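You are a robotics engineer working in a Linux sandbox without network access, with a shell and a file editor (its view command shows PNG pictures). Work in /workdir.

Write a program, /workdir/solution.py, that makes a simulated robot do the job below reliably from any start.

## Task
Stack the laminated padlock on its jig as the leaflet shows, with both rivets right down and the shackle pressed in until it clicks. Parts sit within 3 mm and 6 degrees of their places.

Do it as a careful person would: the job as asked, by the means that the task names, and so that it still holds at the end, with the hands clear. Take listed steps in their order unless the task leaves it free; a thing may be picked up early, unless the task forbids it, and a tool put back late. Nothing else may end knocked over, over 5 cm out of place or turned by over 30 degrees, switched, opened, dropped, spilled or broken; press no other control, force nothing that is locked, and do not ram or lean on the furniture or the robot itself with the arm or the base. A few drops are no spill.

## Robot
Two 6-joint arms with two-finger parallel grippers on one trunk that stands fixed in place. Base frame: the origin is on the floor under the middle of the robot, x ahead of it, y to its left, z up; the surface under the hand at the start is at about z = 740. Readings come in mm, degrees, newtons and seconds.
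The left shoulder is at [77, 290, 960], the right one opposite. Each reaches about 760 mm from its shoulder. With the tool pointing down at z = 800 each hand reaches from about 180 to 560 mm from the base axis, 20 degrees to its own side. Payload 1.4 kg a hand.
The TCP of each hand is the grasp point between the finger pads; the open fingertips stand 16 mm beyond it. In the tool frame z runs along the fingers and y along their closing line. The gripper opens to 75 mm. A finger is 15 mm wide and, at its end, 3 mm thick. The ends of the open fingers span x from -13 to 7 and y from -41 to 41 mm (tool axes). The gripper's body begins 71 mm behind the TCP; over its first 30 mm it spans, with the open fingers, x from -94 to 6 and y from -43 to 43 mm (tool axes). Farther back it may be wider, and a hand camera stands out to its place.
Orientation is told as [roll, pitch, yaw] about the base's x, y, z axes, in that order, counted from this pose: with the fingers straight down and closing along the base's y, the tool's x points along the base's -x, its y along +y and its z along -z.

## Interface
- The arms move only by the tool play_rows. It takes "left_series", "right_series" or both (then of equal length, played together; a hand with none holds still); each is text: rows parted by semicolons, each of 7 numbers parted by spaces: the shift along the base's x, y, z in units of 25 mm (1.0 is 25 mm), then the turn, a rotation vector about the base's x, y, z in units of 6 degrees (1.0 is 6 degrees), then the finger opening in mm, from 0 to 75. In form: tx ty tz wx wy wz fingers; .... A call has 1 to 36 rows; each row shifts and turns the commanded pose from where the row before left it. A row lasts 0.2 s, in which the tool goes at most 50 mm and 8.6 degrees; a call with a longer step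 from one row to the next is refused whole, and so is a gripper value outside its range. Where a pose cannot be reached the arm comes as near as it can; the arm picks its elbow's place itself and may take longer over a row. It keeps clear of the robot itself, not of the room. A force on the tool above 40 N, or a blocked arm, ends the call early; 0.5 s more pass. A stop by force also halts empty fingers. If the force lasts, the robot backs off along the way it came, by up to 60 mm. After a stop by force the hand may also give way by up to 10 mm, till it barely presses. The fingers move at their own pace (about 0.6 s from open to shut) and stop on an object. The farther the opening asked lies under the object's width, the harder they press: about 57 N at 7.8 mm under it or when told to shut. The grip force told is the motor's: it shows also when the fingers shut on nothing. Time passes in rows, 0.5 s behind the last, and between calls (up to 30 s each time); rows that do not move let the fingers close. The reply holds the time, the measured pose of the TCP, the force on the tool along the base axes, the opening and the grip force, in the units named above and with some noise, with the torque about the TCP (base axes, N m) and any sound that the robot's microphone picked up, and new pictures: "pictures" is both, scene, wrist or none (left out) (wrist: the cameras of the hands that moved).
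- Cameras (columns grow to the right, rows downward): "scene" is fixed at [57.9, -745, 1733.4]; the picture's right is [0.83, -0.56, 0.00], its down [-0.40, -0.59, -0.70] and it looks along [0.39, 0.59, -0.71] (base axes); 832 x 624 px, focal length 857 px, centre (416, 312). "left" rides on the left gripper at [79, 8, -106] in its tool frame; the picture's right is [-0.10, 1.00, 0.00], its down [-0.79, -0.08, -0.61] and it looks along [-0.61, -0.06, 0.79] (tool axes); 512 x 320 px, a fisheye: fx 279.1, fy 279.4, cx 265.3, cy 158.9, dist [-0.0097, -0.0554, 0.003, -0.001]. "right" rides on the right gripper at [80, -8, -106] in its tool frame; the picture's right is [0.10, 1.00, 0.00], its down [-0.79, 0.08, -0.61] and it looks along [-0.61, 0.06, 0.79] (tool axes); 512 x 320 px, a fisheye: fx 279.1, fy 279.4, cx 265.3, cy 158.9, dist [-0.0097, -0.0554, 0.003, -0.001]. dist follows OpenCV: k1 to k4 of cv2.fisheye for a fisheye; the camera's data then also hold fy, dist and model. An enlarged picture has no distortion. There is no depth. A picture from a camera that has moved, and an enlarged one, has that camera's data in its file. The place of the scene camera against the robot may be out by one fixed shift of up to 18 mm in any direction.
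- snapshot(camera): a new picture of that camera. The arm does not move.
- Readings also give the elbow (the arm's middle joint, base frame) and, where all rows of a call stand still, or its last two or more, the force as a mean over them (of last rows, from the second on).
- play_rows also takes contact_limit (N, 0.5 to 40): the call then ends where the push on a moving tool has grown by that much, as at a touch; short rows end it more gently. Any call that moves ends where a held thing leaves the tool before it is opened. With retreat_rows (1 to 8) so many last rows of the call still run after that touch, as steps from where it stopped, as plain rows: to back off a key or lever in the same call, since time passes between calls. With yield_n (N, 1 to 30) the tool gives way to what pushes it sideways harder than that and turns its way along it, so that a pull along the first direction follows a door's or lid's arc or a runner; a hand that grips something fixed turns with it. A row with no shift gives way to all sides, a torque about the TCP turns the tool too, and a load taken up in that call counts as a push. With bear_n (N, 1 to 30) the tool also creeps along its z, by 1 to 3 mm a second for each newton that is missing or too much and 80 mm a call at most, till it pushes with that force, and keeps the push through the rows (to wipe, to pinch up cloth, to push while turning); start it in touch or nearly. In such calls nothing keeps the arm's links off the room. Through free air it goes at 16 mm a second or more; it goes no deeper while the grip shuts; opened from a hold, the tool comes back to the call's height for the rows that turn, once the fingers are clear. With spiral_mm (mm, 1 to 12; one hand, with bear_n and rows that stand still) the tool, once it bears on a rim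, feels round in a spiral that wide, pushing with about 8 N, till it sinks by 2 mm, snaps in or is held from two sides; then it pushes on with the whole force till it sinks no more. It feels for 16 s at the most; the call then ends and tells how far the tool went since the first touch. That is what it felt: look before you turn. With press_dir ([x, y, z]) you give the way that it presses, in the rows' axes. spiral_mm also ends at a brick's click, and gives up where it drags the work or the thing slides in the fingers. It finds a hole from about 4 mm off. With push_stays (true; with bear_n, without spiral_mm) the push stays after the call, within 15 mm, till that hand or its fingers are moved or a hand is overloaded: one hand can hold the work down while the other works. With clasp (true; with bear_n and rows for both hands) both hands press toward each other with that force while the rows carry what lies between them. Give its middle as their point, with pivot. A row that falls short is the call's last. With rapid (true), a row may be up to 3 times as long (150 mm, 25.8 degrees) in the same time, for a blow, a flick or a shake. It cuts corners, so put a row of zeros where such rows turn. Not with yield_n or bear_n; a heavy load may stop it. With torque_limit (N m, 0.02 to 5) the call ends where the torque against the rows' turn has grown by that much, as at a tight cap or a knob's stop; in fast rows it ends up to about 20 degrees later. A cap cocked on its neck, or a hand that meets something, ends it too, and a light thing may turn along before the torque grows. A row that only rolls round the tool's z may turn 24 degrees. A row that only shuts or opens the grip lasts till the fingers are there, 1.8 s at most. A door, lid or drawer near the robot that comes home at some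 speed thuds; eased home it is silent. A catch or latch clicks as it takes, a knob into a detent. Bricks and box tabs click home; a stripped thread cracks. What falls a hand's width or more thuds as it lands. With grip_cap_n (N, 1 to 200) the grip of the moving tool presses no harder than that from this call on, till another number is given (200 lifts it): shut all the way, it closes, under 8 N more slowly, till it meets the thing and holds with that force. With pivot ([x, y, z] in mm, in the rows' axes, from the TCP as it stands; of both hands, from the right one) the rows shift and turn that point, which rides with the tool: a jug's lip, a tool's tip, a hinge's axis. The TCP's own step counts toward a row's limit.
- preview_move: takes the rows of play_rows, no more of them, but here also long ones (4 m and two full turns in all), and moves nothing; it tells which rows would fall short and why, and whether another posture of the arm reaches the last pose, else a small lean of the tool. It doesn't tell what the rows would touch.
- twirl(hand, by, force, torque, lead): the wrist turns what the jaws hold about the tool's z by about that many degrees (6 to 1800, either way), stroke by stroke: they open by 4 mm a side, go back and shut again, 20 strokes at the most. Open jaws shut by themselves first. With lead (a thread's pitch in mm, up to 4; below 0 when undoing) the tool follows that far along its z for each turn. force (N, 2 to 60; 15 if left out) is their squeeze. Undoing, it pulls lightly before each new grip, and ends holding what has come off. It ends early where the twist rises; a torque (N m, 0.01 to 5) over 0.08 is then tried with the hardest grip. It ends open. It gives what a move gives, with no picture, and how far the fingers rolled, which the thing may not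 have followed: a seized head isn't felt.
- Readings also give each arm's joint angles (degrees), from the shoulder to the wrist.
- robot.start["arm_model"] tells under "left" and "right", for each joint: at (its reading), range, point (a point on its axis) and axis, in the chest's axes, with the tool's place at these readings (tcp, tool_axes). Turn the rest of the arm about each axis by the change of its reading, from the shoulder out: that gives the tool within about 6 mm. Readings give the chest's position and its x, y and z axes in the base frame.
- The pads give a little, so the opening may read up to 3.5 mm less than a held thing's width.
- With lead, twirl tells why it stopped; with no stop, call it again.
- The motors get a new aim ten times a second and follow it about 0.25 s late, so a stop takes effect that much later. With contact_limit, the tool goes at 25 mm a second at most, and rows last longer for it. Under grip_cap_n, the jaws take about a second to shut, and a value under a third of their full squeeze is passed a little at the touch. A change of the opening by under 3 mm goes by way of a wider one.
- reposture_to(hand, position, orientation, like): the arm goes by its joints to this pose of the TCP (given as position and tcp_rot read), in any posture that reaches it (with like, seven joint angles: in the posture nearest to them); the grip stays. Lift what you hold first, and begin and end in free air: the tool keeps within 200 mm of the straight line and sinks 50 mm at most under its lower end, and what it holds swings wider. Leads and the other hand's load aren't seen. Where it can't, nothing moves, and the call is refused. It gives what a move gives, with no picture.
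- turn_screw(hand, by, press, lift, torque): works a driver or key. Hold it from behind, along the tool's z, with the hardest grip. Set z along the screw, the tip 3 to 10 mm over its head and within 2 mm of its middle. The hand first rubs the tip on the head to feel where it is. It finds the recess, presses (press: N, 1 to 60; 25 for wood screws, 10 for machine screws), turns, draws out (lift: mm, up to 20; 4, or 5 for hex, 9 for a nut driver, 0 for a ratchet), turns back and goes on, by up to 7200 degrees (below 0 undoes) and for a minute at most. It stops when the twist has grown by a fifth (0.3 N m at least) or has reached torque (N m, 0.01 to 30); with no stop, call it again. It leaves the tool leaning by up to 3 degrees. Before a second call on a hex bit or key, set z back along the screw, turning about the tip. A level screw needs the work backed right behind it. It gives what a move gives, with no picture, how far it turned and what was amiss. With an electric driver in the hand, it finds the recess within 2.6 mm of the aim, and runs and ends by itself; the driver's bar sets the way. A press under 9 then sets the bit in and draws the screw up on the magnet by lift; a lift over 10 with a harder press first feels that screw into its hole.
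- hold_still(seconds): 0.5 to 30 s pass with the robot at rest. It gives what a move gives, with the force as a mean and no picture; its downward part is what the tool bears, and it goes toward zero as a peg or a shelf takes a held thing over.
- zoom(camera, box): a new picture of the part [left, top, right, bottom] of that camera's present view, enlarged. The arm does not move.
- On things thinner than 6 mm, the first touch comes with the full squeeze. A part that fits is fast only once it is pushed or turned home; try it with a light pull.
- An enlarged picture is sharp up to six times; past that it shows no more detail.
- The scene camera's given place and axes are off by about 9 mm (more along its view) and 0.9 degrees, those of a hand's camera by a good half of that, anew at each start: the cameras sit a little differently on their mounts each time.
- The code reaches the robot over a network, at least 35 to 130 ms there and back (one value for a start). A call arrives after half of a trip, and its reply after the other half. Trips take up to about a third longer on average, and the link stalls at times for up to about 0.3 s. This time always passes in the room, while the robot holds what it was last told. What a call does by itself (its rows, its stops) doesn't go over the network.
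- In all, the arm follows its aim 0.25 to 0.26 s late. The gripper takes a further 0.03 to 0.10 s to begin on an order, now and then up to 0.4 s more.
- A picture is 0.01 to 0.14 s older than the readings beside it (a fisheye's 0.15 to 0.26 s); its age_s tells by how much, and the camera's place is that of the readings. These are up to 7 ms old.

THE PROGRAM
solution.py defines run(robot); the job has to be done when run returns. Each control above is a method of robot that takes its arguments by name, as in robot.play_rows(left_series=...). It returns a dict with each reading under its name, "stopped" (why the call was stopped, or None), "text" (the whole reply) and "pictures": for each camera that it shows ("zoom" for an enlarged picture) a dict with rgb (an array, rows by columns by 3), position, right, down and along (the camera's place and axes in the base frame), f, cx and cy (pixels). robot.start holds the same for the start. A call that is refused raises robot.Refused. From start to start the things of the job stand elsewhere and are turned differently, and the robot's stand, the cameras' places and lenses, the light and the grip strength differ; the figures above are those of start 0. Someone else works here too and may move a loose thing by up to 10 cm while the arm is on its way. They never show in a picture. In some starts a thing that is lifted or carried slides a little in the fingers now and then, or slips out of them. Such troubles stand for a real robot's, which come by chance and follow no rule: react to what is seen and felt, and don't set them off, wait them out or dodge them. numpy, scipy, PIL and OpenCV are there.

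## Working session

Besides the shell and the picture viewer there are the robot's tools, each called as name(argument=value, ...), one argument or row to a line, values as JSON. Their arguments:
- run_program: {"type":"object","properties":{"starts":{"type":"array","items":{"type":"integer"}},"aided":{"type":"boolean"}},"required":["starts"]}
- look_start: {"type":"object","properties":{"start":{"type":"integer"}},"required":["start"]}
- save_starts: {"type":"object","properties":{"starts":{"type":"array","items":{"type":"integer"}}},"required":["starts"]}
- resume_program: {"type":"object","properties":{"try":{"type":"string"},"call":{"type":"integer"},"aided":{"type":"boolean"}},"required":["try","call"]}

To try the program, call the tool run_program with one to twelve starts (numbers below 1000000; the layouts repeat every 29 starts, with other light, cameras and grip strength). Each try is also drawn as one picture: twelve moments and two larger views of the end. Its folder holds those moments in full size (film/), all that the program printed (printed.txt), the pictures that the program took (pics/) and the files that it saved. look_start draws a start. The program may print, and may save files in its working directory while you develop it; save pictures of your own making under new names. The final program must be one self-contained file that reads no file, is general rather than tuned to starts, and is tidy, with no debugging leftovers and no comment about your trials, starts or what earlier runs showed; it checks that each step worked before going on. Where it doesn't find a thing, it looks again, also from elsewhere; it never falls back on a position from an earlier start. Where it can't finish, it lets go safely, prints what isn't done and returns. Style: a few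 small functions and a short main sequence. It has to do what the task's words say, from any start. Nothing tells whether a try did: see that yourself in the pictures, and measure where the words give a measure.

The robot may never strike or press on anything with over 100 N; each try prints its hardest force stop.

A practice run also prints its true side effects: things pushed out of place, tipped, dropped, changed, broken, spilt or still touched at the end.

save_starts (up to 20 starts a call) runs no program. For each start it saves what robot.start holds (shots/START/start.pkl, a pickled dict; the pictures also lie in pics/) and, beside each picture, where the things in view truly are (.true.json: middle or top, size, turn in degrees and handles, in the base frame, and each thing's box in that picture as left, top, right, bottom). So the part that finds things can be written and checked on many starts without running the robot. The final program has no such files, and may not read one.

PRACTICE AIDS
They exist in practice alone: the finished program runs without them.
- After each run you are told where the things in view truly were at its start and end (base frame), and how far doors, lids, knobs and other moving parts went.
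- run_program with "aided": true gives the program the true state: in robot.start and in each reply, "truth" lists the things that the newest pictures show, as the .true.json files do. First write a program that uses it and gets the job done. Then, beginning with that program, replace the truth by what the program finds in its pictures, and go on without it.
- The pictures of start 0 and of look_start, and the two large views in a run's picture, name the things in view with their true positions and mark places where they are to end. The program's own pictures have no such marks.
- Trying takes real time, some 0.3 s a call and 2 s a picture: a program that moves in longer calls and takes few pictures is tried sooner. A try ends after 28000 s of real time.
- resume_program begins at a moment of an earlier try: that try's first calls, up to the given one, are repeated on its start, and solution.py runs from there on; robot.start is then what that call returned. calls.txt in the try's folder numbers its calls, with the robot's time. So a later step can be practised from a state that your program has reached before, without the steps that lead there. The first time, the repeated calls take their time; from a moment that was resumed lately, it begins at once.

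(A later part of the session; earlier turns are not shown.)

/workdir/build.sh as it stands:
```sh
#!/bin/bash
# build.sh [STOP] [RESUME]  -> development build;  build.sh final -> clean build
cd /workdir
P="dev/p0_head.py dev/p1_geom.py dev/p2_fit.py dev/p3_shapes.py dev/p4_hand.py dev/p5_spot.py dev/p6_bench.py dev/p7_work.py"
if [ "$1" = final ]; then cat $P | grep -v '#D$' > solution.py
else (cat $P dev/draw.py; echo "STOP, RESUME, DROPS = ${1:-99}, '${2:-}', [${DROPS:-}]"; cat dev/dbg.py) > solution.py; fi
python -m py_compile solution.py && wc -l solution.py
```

```bash
cd /workdir && cat dev/p6_bench.py dev/dbg.py
```

```text
class Bench:
    """The two hands, of which hand is at work, and all that is known about the things before them."""

    def __init__(self, robot):
        self.left, self.right = Hand(robot, 'left'), Hand(robot, 'right')
        self.hand = self.left
        self.jig, self.plate_tray, self.parts_tray = make_jig(), make_plate_tray(), make_parts_tray()
        self.plates = make_plates()
        self.smalls = [make_rivet(), make_rivet(), make_shackle(), make_cylinder(), make_bar()]
        self.stands = dict(zip(self.smalls, [*RIVET_STANDS, SHACKLE_STAND]))
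        self.stack, self.things = [], [self.jig, self.plate_tray, self.parts_tray, *self.plates, *self.smalls]

    def near(self, point, reach, but=None):
        known = [thing for thing in self.things if thing.T is not None and thing is not but]
        return [thing for thing in known if norm(thing.T[:2, 3] - point[:2]) < reach + thing.length * .6]

    def depth(self):
        """From where to where the boards stand ahead of the robot."""
        ahead = np.vstack([board.corners() for board in self.things[:3] if board.T is not None])[:, 0]
        return ahead.min(), ahead.max()

    def travel(self, hand, goal):
        """Takes the hand to goal, clear over all that stands between."""
        load = np.vstack([gripper_cloud(hand.grip), *([hand.part.corners(hand.hold)] if hand.part else [])])
        boxes = np.array([(body.corners.min(0), body.corners.max(0)) for body in bodies_of(self.near(goal[:3, 3], 600, hand.part))]).reshape(-1, 2, 3)
        line, levels = sweep(hand.T, goal), []
        for T in line:
            P = apply(T, load)
            over = ((P[:, None, :2] > boxes[:, 0, :2] - 25) & (P[:, None, :2] < boxes[:, 1, :2] + 25)).all(2)
            levels.append(T[2, 3] + max(0, ((over * boxes[:, 1, 2]).max(1, initial=TABLE) + 20 - P[:, 2]).max()))
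        rising, falling = [np.maximum.accumulate(np.maximum(z, z[1:] + z[-1:])) for z in (levels, levels[::-1])]
        line = [raised(T, z - T[2, 3]) for T, z in zip(line, np.minimum(rising, falling[::-1]))]
        if min(hand.bend(line[-1]), hand.bend(goal)) < 22:
            raise Trouble(f'the {hand.side} arm cannot reach {goal[:3, 3].round()}')
        hand.go(*line, goal)

    def park(self, hand):
        if hand.sign * hand.T[1, 3] < 290:
            self.travel(hand, tool_at((350, 310 * hand.sign, 920), 0, 15))

    def make_room(self, hand):
        """Sets that hand to work, with the other one out of its way."""
        self.park(self.left if hand is self.right else self.right)
        self.hand = hand
        return hand

    def side_of(self, point):
        return self.left if point[1] > self.jig.T[1, 3] else self.right

    def lookouts(self, hand, middle, first=0):
        """Takes the hand from one lookout over that place to the next."""
        for dx, dy, lean in np.roll([(0, 0, 15), (0, 60, 15), (0, -60, 20), (-70, 0, 10), (40, 0, 15)], -first, 0):
            goal = tool_at((np.clip(middle[0] - 91, 290, 460) + dx, middle[1] + dy * hand.sign, 950), 0, lean)
            if hand.bend(goal) > 25:
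                self.travel(hand, goal)
                yield

    def locate(self, hand, view, things, cover=None, tries=2):
        """Sets the hand's error by known things in the view; cover may hide some of them. Each try searches wider."""
        tool, doubt = hand.T, 1.2 + min(norm(offset(hand.located_at, hand.read) * [1, 1, 1, 3, 3, 3]) / 25, 5)
        buried = [thing for thing in self.stack if thing in self.plates][:-1]
        shapes = [placed(thing.stacked if thing in self.stack else thing.shape, thing.T) for thing in things if thing not in buried]
        edges = placed(behind(joined(*shapes), bodies_of(things)), inv(tool))(apply(inv(tool), view.T[:3, 3]))
        clear, T, quality = view.past(cover.bodies(), 1.5) if cover else view, tool, 0
        for wider, count in ((0, 4), (4, 8), (12, 12))[:tries]:
            if quality < SURE:
                found, better = seek(clear, joined(edges), tool, (doubt + wider) * np.array([1, 1, 1, .3, .3, .3]), count)
                T, quality = (found, better) if better > quality + .05 else (T, quality)
        DRAWN.append((joined(edges), T, copy.copy(clear))); log(' locate %.2f doubt %.1f' % (quality, doubt), offset(T, tool), 'twist %.3f' % hand.twist)  #D
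        if quality < (FAIR if norm(offset(T, tool)[:3]) < 2 * doubt + 2 else SURE):
            return False
        hand.correct(view, T, tool)
        return True

    def overlook(self, hand, middle, reach, but):
        """A wide view about middle, by which the hand's error is set."""
        view = hand.look(box_about(middle, reach, reach))
        self.locate(hand, view, self.near(middle, 1.5 * reach, but), hand.part, 3)
        show(view, DRAWN, 'overlook')  #D
        return view

    def find_board(self, hand, view, board, middle):
        """Finds a board anywhere in the view and sets the hand's error by it."""
        starts = colour_matches(view, board, board.level, middle, 230)[:3]
        T, quality = best(seek(view, board.shape, T, [6, 6, 10, 3, 3, 3], 2) for T, _ in starts)
        show(view, [(board.shape, T)] if starts else [], f'{board.name} {quality:.2f}', between(pose(), T) if starts else '')  #D
        if quality < SURE:
            return False
        if board.T is None:
            board.T = pose([*T[:2, 3], board.level], turn('z', yaw_of(T)))
        hand.correct(view, T, board.T)
        return True

    def find_part(self, hand, view, part, middle, reach, seats=()):
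        """Takes a close look at a part's stand, at these seats, and wherever it may lie loose within reach of middle."""
        others = self.near(middle, 1.5 * reach, part)
        solids, fits = bodies_of(others), []
        known = behind(joined(*[placed(thing.shape, thing.T) for thing in others], *[contour(solid.corners) for solid in solids]), solids)
        screens = [*solids, prism(rectangle(500, 900, at=(self.depth()[1] + 530, 0)), 0, TABLE + 100)]
        view = view.without(known).past(screens, -.8)
        stands = [self.parts_tray.T @ pose([*self.stands[part], 0])] if part in self.stands else []
        held = [(T, [1, 1, .5, 2.5, 2.5, 2]) for T in stands] + [(T, [1, 1, 3, 2, 2, 2]) for T in seats]
        for T, give in itertools.chain(held, ((T, None) for T in sightings(view, part, middle, reach, solids))):
            if len(view.edges_of(part.shape, T)) > 20:
                close = hand.look(np.vstack([part.corners(T), box_about(apply(T, part.middle), 30, 30)])).without(known).past(screens, -.8)
                fits.append(seek(close, part.shape, T, give) if give else scrutinise(close, part, T, solids))
                show(close, [(part.shape, fits[-1][0])], f'{part.name} {fits[-1][1]:.2f}', apply(fits[-1][0], part.middle), 'tilt %.0f' % tilt_of(fits[-1][0]), truth(part, fits[-1][0]))  #D
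                if fits[-1][1] > SURE + .1 * (give is None):
                    break
        T, quality = best(fits)
        if quality > FOUND:
            part.T = T
        return quality > FOUND

    def survey(self, hand, tray, parts):
        """Finds the jig, a tray and the parts that belong on it."""
        middle = np.array([515, 90 * hand.sign - 40, TABLE])
        for _ in self.lookouts(hand, middle):
            view = hand.look(box_about(middle, 140, 220))
            if self.find_board(hand, view, self.jig, middle) & self.find_board(hand, view, tray, middle):
                view = self.overlook(hand, tray.T[:3, 3], 110, None)
                if all([self.find_part(hand, view, part, tray.T[:3, 3], 150) for part in parts if part.T is None]):
                    return
        raise Failure('not found: ' + ', '.join(thing.name for thing in (self.jig, tray, *parts) if thing.T is None))

    def search(self, part, place, seats, first):
        """Finds a part anew, first about that place and then farther off."""
        for middle in lifted(np.vstack([place[:2], disc(170, place[:2], 6)]), TABLE):
            hand = self.make_room(self.side_of(middle))
            for _ in self.lookouts(hand, middle, first):
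                if self.find_part(hand, self.overlook(hand, middle, 130, part), part, middle, 150, seats):
                    return
        raise Failure(f'the {part.name} is not found')

    def refit(self, view, part, shape, T, tight, loose, margin=.06):
        """The pose of the part's shape near T, its score, and whether it is far off; it takes a clearly better fit to believe that."""
        view = view.past(bodies_of(self.near(T[:3, 3], 60, part)), -.4)
        if len(view.edges_of(shape, T)) < 12:
            return T, FAIR, False
        close, quality = seek(view, shape, T, tight, 1)
        far, better = seek(view, shape, T, loose)
        log(' refit', part.name, '%.2f' % quality, between(T, close), '%.2f' % better, between(T, far))  #D
        DRAWN.append((shape, far if better > quality + margin else close, copy.copy(view)))  #D
        return (far, better - margin, True) if better - margin > quality else (close, quality, False)

    def watch_part(self, hand, part):
        """Looks at a loose part; renews the hand's error and the part's pose."""
        level = pose(apply(part.T, part.middle))
        view, own = hand.look(np.vstack([part.corners(), box_about(level[:3, 3], 22, 40)])), inv(level) @ part.T
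        self.locate(hand, view, self.near(level[:3, 3], 70, None if part in self.plates else part))
        T, quality, _ = self.refit(view, part, placed(part.shape, own), level, [1, 1, .1, .2, .2, 1.5], [4, 4, 1, 5, 5, 6])
        require(quality > part.faint, f'the {part.name} is not seen where it was')
        part.T = T @ own

    def watch_jig(self, hand, part):
        """A view of the stack and of a part held over it or left on it; renews the hand's error and its hold on the part."""
        view = hand.look(np.vstack([part.corners(), apply(self.jig.T, box_about([0, 0, PEDESTAL], *((24, 42) if hand.part else (44, 56))))]))
        if hand.part:
            T, quality, slid = self.refit(view, part, part.shape, hand.T @ hand.taken, [.7, .3, .7, .5, 2, .4], [4, 1, 4, 2, 10, 1.5], .1)
            require(quality > part.faint, f'the {part.name} is not seen in the fingers')
            part.T, hand.hold = T, inv(hand.T) @ T
            hand.taken = hand.hold if slid else hand.taken
        require(self.locate(hand, view, [self.jig, *self.stack], part), 'the jig is not seen where it should be')
        return view

    def watch_seat(self, hand, part):
        """Looks at a part left on the stack; renews its pose and tells whether it is seen there."""
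        part.T, quality, _ = self.refit(self.watch_jig(hand, part), part, part.stacked, part.T, [.4, .4, .5, .3, .3, .7], [.6, .6, 4, 4, 4, 2])
        return quality > part.faint + .1 * (not part.round)

import pickle, sys, time, traceback, os
np.set_printoptions(precision=2, suppress=True, linewidth=220, floatmode='fixed')
STATE = dict(n=0, calls=0, robot=None, first=0, truth={}); DRAWN = []; LOGF = open('log.txt', 'w'); RECORD = []; WATCH = []
def log(*a):
    print(f"[{STATE['calls']}]", *a, file=LOGF, flush=True)
def sound(reply):
    return 'SOUND ' + str(reply['heard']) if 'heard' in reply else ''
def truth(part, T):
    c = [t for t in STATE['truth'].get('now', []) if t['name'] == part.name]
    if not c or T is None: return ''
    t = min(c, key=lambda t: norm(np.array(t['centre'][:2]) - T[:2, 3]))
    return f"TRUE {t['centre']} yaw {t['yaw']} tilt {t['tilt']} z {t['foot_top_z']}"
def show(view, items, title, *more):
    log('PIC', STATE['n'], title, *more)
    cv2.imwrite(f"v{STATE['n']:03d}.jpg", draw(view, items, f"{STATE['n']} {title}")[..., ::-1], [cv2.IMWRITE_JPEG_QUALITY, 92]); STATE['n'] += 1
def snapshot_state(bench):
    return copy.deepcopy(dict(things=[t.T for t in bench.things], stack=[bench.things.index(t) for t in bench.stack],
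        hands=[{k: (bench.things.index(v) if k == 'part' and v else v) for k, v in h.__dict__.items() if k not in ('robot', 'reply', 'lens', 'model')} for h in (bench.left, bench.right)]))
def checkpoint(bench, k):
    if k < STATE['first']: return True
    if k >= STOP: raise SystemExit
    log('=== STEP', k, 'cpu %.0f' % time.process_time(), 't', bench.left.reply['t'], bench.right.reply['t']); pickle.dump((k, snapshot_state(bench), dict(STATE['robot'].start)), open(f'state{k}.pkl', 'wb'))
def resume(bench):
    k, s, _ = pickle.load(open(RESUME, 'rb')); STATE['first'] = k
    for t, T in zip(bench.things, s['things']): t.T = T
    bench.stack = [bench.things[i] for i in s['stack']]
    for h, d in zip((bench.left, bench.right), s['hands']):
        h.__dict__.update(d); h.part = None if d['part'] is None else bench.things[d['part']]
class Spy:
    def __init__(self, robot):
        self.robot, self.start, self.Refused = robot, robot.start, robot.Refused
        if RESUME: self.start = pickle.load(open(RESUME, 'rb'))[2]
    def __getattr__(self, name):
        def call(**k):
            r = getattr(self.robot, name)(**k); STATE['calls'] += 1
            RECORD.append((name, k, {a: b for a, b in r.items() if a not in ('pictures',)}))
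            if r.get('truth'): STATE['truth']['now'] = r['truth']['things'] if isinstance(r['truth'], dict) else r['truth']
            return r
        return call
real_look = Hand.look
def look(hand, points):
    STATE['view'] = real_look(hand, points); DRAWN.clear(); return STATE['view']
Hand.look = look
def watched(name):
    real = getattr(Bench, name)
    def watch(bench, hand, part):
        WATCH.append(dict(n=STATE['calls'], pic=STATE['n'], name=name, state=snapshot_state(bench), side=hand.side, part=bench.things.index(part)))
        try: return real(bench, hand, part)
        finally:
            if name != 'watch_jig' or hand.part: show(STATE['view'], DRAWN, part.name, 'at', between(bench.jig.T, part.T), truth(part, part.T))
    setattr(Bench, name, watch)
for name in ('watch_part', 'watch_jig', 'watch_seat'): watched(name)
real_find = Bench.find_part
def find_part(bench, hand, view, part, middle, reach, seats=()):
    WATCH.append(dict(n=STATE['calls'], pic=STATE['n'], name='find', state=snapshot_state(bench), side=hand.side, part=bench.things.index(part), viewT=view.T, middle=middle, seats=seats, wide=STATE['wide']))
    return real_find(bench, hand, view, part, middle, reach, seats)
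Bench.find_part = find_part
real_over = Bench.overlook
def overlook(bench, *a):
    STATE['wide'] = STATE['calls']; return real_over(bench, *a)
Bench.overlook = overlook
DROPPED = set()
def sabotage(bench, hand, step):
    k = bench.things.index(step.part)
    if k not in DROPS or k in DROPPED: return
    DROPPED.add(k); rng = np.random.default_rng(int(abs(hand.joints.sum()) * 1000))
    way = (step.seat() @ inv(hand.hold))[:3, 3] - hand.T[:3, 3]; way[2] = 0
    up = raised(hand.T, max(30, PIN_TIPS + 765 - step.part.corners()[:, 2].min()) + rng.uniform(0, 15)); hand.go(up); hand.go(pose(way * rng.uniform(.1, .95)) @ up)
    hand.fingers_to(min(hand.opening + 8, 75)); hand.go(raised(hand.T, 15)); hand.fingers_to(0); log('SABOTAGE', step.part.name)
    raise Trouble('dropped on purpose')
real_prepare = prepare
def prepare(bench):
    resume(bench) if RESUME else real_prepare(bench)
real_run = run
def run(robot):
    STATE['robot'] = Spy(robot)
    try: real_run(STATE['robot'])
    except SystemExit: pass
    except Exception as e:
        log(traceback.format_exc()); print(repr(e)[:200])
    pickle.dump((RECORD, {a: b for a, b in robot.start.items() if a != 'pictures'}), open('record.pkl', 'wb')); pickle.dump(WATCH, open('watch.pkl', 'wb'))
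    log('END cpu %.0f' % time.process_time())
```

```bash
cd /workdir && cat dev/p7_work.py; cat lg.sh st.py
```

```text
# ---------------------------------------------------------------- handling the parts

class Step:
    """A part and its seat: at the place at on the thing guide.

    mouth is the height over the seat at which it begins to go in, depth how far below that it is surely in, drop the height
    from which it may be let go, foot that of the fingertips over its base, and lean the most that they may lean against it."""

    def __init__(self, part, guide, at, mouth, depth, drop, foot, lean, clicks=False):
        self.part, self.guide, self.at, self.clicks = part, guide, at, clicks
        self.mouth, self.depth, self.drop, self.foot, self.lean = mouth, depth, drop, foot, lean

    def seat(self):
        return pose(apply(self.guide.T, self.at), turn('z', yaw_of(self.guide.T)))

    def height(self):
        return between(self.seat(), self.part.T)[2]

    def tool(self, hand, height):
        return raised(self.seat(), height) @ inv(hand.hold)


def leaflet(bench):
    """The steps of the leaflet, in its order."""
    plates = [Step(plate, bench.jig, (0, 0, PEDESTAL + 5 * k), PIN_TIPS - PEDESTAL - 5 * k, 2.8, 2, -1, 46) for k, plate in enumerate(bench.plates)]
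    first, second, shackle, cylinder, bar = bench.smalls
    core, latch, cover = [bench.plates[k] for k in (1, 4, 5)]
    return [*plates[:2], Step(cylinder, core, (0, 0, 0), 5, 2.5, .5, 7, 42), *plates[2:5],
            Step(bar, latch, (0, 0, 0), 5, 2.2, 1.5, 1.2, 46), plates[5],
            Step(first, cover, (-9.5, 25, -25), 30, 3.5, 2, 29, 57), Step(second, cover, (9.5, -25, -25), 30, 3.5, 2, 29, 57),
            Step(shackle, cover, (0, 0, -20), 25, 3.5, 1, 34, 57, clicks=True)]


def grasp_pose(point, yaw, roll, lean, under):
    """The tool's pose with the point between its pads, and its fingertips so far under it."""
    T, corner = tool_at((0, 0, 0), 0, lean), np.copysign(6, lean)
    T[:3, 3] = [-corner * np.interp(abs(lean), [0, 20, 45], [1, .35, 0]), 0, -under] - apply(T, (corner, 0, 16))
    return pose(point, turn('z', yaw) @ turn('x', roll)) @ T


def pinches(step):
    """The point, closing line and width of each pinch on a part; with the part's pose, if that line is its y."""
    part = step.part
    for spin in range(0, 360, 10 if part.round else 180):
        T = part.T @ pose(R=turn('z', spin))
        yield apply(T, (0, 0, step.foot + 3.5)), T[:3, 1], part.length, T
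    for (point, along, width), side in itertools.product(part.necks, (1, -1)):
        yield apply(part.T, point), side * unit(np.cross(part.T[:3, :3] @ along, (.01, 0, 1))), width, None


def grasps(step):
    """The ways to close on a part: cost, whether it can go to its seat from there, its pose, the tool's pose, and the width."""
    for point, line, width, T in pinches(step):
        yaw, roll = np.degrees([np.arctan2(-line[0], line[1]), np.arcsin(line[2])])
        for lean, under in itertools.product(range(-35, 50, 5), (3.5, 2)) if abs(yaw) < 130 and abs(roll) < 40 else ():
            tool = grasp_pose(point, yaw, roll, lean, under)
            own = 90 if T is None else np.degrees(np.arctan2(tool[:3, 2] @ T[:3, 0], -tool[:3, 2] @ T[:3, 2]))
            direct, topple = bool(3 < own < step.lean), np.clip(abs(own - 5) - 45, 0, 25) / 5 * step.part.squat
            cost = abs(own - 20) / 10 if direct else 14 + abs(lean - 15) / 20 + topple + 3 * (T is None)
            yield cost + abs(yaw) / 30 + abs(roll) / 6 + (3.5 - under) / 2, direct, T if direct else step.part.T, tool, width


def crowding(solids, points):
    """A cost that grows as the points come near the solids; close over them counts less than close beside."""
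    under, beside = [min(solid.gap(points + [0, 0, up]).min() for solid in solids) for up in (0, 3.5)]
    return 2 * max(0, 4 - beside) + 6 * max(0, .5 - under) if under > -2.5 else np.inf


def plan_grasp(bench, step):
    """The hand, grasp and opening that are best in reach and keep clearest of the part's neighbours."""
    part, least, plan = step.part, np.inf, None
    solids = [prism(rectangle(2000, 2000), 0, TABLE), *bodies_of(bench.near(part.T[:3, 3], 130, part))]
    for cost, direct, T, tool, width in sorted(grasps(step), key=lambda grasp: grasp[0]):
        if cost < least:
            cost, opening = min((cost + extra + crowding(solids, apply(tool, gripper_cloud(width + slack))), width + slack)
                                for extra, slack in ((0, 11), (1, 6)))
        ends = [tool] + [step.seat() @ inv(T) @ tool] * direct
        for hand in (bench.left, bench.right):
            total = cost + 3 * (hand is not bench.side_of(T[:3, 3]))
            for end, height in itertools.product(ends, (0, 55)):
                total += hand.strain(raised(end, height)) if total < least else 0
            if total < least:
                least, plan = total, (hand, direct, T, inv(T) @ tool, min(opening, 75), width)
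    if not plan:
        raise Trouble(f'the {part.name} cannot be gripped where it is')
    log('plan', part.name, plan[0].side, 'direct' if plan[1] else 'rough', 'cost %.1f' % least, 'own lean %.0f' % tilt_of(plan[3]), 'tool', Rot.from_matrix((plan[2] @ plan[3])[:3, :3] @ DOWN).as_euler('yxz', degrees=True) * [-1, 1, 1], 'open %.1f' % plan[4], 'foot %.1f' % apply(plan[3], (6, 0, 16))[2])  #D
    return plan


def pick(bench, step):
    """Steers the open fingers down about a part and grips it."""
    part = step.part
    hand, direct, part.T, grasp, hand.grip, width = plan_grasp(bench, step)
    clear = part.corners()[:, 2].max() - apply(part.T @ grasp, gripper_cloud(width))[:, 2].min()
    bench.travel(bench.make_room(hand), raised(part.T @ grasp, clear + 25))
    bench.overlook(hand, part.T[:3, 3], 60 if part.corners()[:, 2].min() > TABLE + 4 else 130, part)
    for height, within in ((clear + 6, 2.), (0, .7), (0, .7), (0, .7)):
        bench.watch_part(hand, part)
        if hand.miss(part.T @ grasp) < 1:
            break
        hand.settle(raised(part.T @ grasp, height), within)
    hold = inv(hand.T) @ part.T
    hand.fingers_to(0)
    log('gripped', hand.opening, between(part.T @ grasp, hand.T))  #D
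    if not -4.5 < hand.opening - width < 1.5:
        raise Trouble(f'the {part.name} was not gripped')
    hand.part, hand.source, hand.tries = part, part.T[:3, 3], 2 * direct
    hand.hold = hand.taken = moved(hold, np.eye(6)[1] * -apply(hold @ grasp, (0, 0, 13))[1])


def let_go(hand):
    """Eases the arm, opens the fingers and draws them up."""
    hand.go(hand.T, pace=8., free=False)
    hand.part = None
    hand.fingers_to(hand.grip or min(hand.opening + 10, 75))
    hand.go(raised(hand.T, 25), pace=8.)


def lay_down(bench, hand):
    """Lays the part in the fingers on the free table before the boards, turned so that a better grasp is open."""
    part, options = hand.part, []
    spots = [np.array([bench.depth()[0] - 65, y * hand.sign, TABLE]) for y in (150, 90, 210)]
    spot = min(spots, key=lambda spot: len(bench.near(spot, 35, part)))
    for yaw, lean in itertools.product(range(-120, 121, 10), range(-30, 43, 6)):
        tool = tool_at((0, 0, 0), yaw, lean)
        T = tool @ hand.hold
        upright = angle_between(T[:3, 2], (0, 0, 1))
        askew = angle_between(T[:3, 2], turn('z', -100 * hand.sign)[:, 0]) + 30 if part.lying else upright + abs((yaw_of(T) + 90) % 180 - 90) / 2
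        askew = upright if part.squat and upright < 30 else askew
        lowest = np.vstack([part.corners(T), apply(tool, gripper_cloud(part.length))])[:, 2].min()
        options.append((askew / 4 + abs(lean - 15) / 30 + abs(yaw) / 100, pose(spot - [*apply(T, part.middle)[:2], lowest - 1]) @ tool))
    cost, goal = min(((cost + hand.strain(goal), goal) for cost, goal in sorted(options, key=lambda option: option[0])[:150]), key=lambda option: option[0])
    log('lay down', part.name, 'cost %.1f' % cost, Rot.from_matrix(goal[:3, :3] @ DOWN).as_euler('yxz', degrees=True) * [-1, 1, 1], 'part tilt %.0f' % tilt_of(goal @ hand.hold))  #D
    bench.travel(hand, raised(goal, 20))
    bench.overlook(hand, spot, 130, part)
    hand.settle(goal, 1.5)
    let_go(hand)


def feed(bench, hand, step, bias):
    """Lowers the part in small steps, steering it toward its seat; tells whether it went into the mouth."""
    part, free, touches = step.part, None, 0
    for k in range(30):
        if k % 2 == 0 and step.height() < step.mouth + 9:
            bench.watch_jig(hand, part)
        miss, gap = offset(part.T, step.seat()) + np.eye(6)[0] * bias, step.height() - step.mouth
        log(' feed', k, 'gap %.1f' % gap, miss, 'lag', offset(hand.aim, hand.read)[:3])  #D
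        if gap < -step.depth or touches > 6:
            break
        if gap > 1.2 or free is None:
            free = hand.aim[2, 3] - gap
            hand.shift(np.r_[.7 * miss[:2], -np.clip(gap / 2 - norm(miss[:2]) + .7, .6, 3.5), .5 * miss[3:]], part.T)
        else:
            touches += 1
            side = unit(miss[:2]) * np.clip(1.2 * norm(miss[:2]), 0, 1.5)
            hand.shift(np.r_[side, -np.clip(hand.aim[2, 3] - free + 10, 0, 3), 0, 0, .5 * miss[5]], part.T)
    return gap < -step.depth and norm(miss[:2]) < 3 + abs(bias)


def sink(hand, step):
    """Takes a part that has gone in down to its seat; tells whether it got near enough to drop home."""
    drop = step.drop + max(0, step.foot - 1 - apply(inv(hand.hold), (6, 0, 16))[2])
    for _ in range(3):
        if step.height() > drop + 1:
            hand.go(step.tool(hand, max(drop - 1, step.height() - 15)), pace=6., free=False)
    for _ in range(4):
        if step.height() > drop + 1:
            hand.shift(np.r_[offset(step.part.T, step.seat())[:2], -3, 0, 0, 0], step.part.T)
    log('release at', between(step.seat(), step.part.T))  #D
    return step.height() < min(drop + 6, step.mouth - step.depth)


def snap(hand):
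    """Presses the shackle down, harder step by step, till it clicks."""
    for _ in range(16):
        if 'snap' in hand.heard:
            break
        hand.shift(np.eye(6)[2] * -2.5, hand.T)
    return 'snap' in hand.heard


def insert(bench, hand, step):
    """Lines the part up over its seat and takes it home; where it lands on the rim, it is lifted and set on again."""
    hand.tries -= 1
    sabotage(bench, hand, step)  #D
    bench.travel(hand, step.tool(hand, step.mouth + 25))
    bench.overlook(hand, bench.jig.T[:3, 3], 60, step.part)
    for attempt, bias in enumerate([0] * 4 + [-.7, .7, -1.4, 1.4]):
        if attempt:
            hand.go(step.tool(hand, step.mouth + 22), pace=10.)
        bench.watch_jig(hand, step.part)
        hand.go(step.tool(hand, step.mouth + 13), pace=8.)
        hand.heard = ''
        if feed(bench, hand, step, bias) and sink(hand, step) and (not step.clicks or snap(hand)):
            return let_go(hand)
    raise Trouble(f'the {step.part.name} does not go in')


def check_seat(bench, hand, step):
    """Looks from above whether the part lies right down in its seat; in doubt, also from another side."""
    part, seat = step.part, step.seat()
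    for yaw in (0, -20 * hand.sign):
        part.T = seat
        bench.travel(hand, tool_at(apply(seat, (0, 0, max(part.top, step.mouth) + 36)), yaw, 30))
        seen = bench.watch_seat(hand, part)
        log('seated', seen, between(seat, part.T))  #D
        if seen and abs(step.height()) < 2 and tilt_of(part.T) < 4 and 'pop' not in hand.heard:
            part.T = pose([*part.T[:2, 3], seat[2, 3]], turn('z', yaw_of(part.T)))
            return bench.stack.append(part)
    raise Trouble(f'the {part.name} is not right down')


def recover(bench, hand, step, attempt):
    """After trouble, a part that is not fit to stay in the fingers is laid down, and one that is not in them is looked for."""
    hand.fingers_to(hand.grip)
    if not hand.part or hand.opening < 1.5:
        place = (step.part.T[:3, 3] + hand.source) / 2 if hand.part else step.part.T[:3, 3]
        let_go(hand)
    elif not hand.tries:
        lay_down(bench, hand)
        place = step.part.T[:3, 3]
    else:
        return
    hand.grip = 75
    seats = [raised(step.seat(), height) for height in np.arange(0, step.mouth + 6, 10)]
    bench.search(step.part, place, seats if norm((step.part.T - step.seat())[:2, 3]) < 25 else [], attempt - 1)


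def fit_part(bench, step):
    """Takes a part to its seat, and tries anew after trouble."""
    for attempt in range(12):
        try:
            if attempt:
                recover(bench, bench.hand, step, attempt)
            if not bench.hand.part:
                pick(bench, step)
            if bench.hand.tries:
                insert(bench, bench.hand, step)
                return check_seat(bench, bench.hand, step)
        except Trouble as trouble:
            log('TROUBLE', trouble)  #D
            print(f'Trying again: {trouble}.')
    raise Failure(f'the {step.part.name} could not be fitted')


def prepare(bench):
    """Calibrates both cameras and finds the jig and all parts."""
    for hand in (bench.left, bench.right):
        hand.calibrate()
    bench.survey(bench.left, bench.plate_tray, bench.plates)
    bench.survey(bench.make_room(bench.right), bench.parts_tray, bench.smalls)


def withdraw(bench):
    """Lays down what is still held and takes both hands clear."""
    for hand in (bench.left, bench.right):
        try:
            if hand.part:
                lay_down(bench, hand)
            bench.park(hand)
        except Trouble as trouble:
            print(f'The {hand.side} hand stays where it is: {trouble}.')
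            hand.fingers_to(75)


def run(robot):
    bench = Bench(robot)
    steps = leaflet(bench)
    try:
        prepare(bench)
        for step in steps:
            if checkpoint(bench, steps.index(step)): continue  #D
            fit_part(bench, step)
    except (Trouble, Failure, robot.Refused) as reason:
        log('FAILED', traceback.format_exc())  #D
        print(f'Stopped: {reason}. Not fitted:', ', '.join(step.part.name for step in steps if step.part not in bench.stack))
    withdraw(bench)
#!/bin/bash
# lg.sh RUN FROMSTEP TOSTEP [grep-pattern-to-drop]
f=$(ls -d runs/$1 runs/$1* 2>/dev/null|head -1)/log.txt
awk -v a=$2 -v b=$3 '/=== STEP/{s=$4} s>=a&&s<=b&&s!=""' $f | grep -vE "${4:-  play}" | sed -E 's/ +/ /g; s/\[ /[/g; s/ yaw -?[0-9.]+ tilt/ tilt/; s/\.0,/,/g; s/\.0\]/]/g; s/ error \[[^]]*\]//; s/ sag \[[^]]*\]//' | cut -c1-170
import re,sys,glob
for d in sorted(glob.glob(f'runs/{sys.argv[1]}*')):
    L=open(d+'/log.txt').read().split('\n'); k=None; out={}
    for l in L:
        m=re.search(r'=== STEP (\d+)',l)
        if m: k=int(m[1]); out[k]=''
        if k is None: continue
        if re.search(r' feed 0 ',l): out[k]+='f'
        if 'gripped' in l and 'TROUBLE' not in l: out[k]+='g'
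        if 'TROUBLE' in l: out[k]+='!'
        if 'snap' in l: out[k]+='S'
        m=re.search(r'release at \[(.*?)\]',l)
        if m: out[k]+='(%.0f)'%float(m[1].split()[2])
    print(d[5:].replace('_start',':'),' '.join(f'{k}:{v}' for k,v in out.items()), '|', re.sub(r'\s+',' ',L[-2])[:30])
```

```bash
cd /workdir && ./build.sh && mkdir -p old/v3b && cp -r dev old/v3b/ && ls runs | tail -5
```

```text
1399 solution.py
024_start3
024_start5
025_start13
025_start28
025_start3
```

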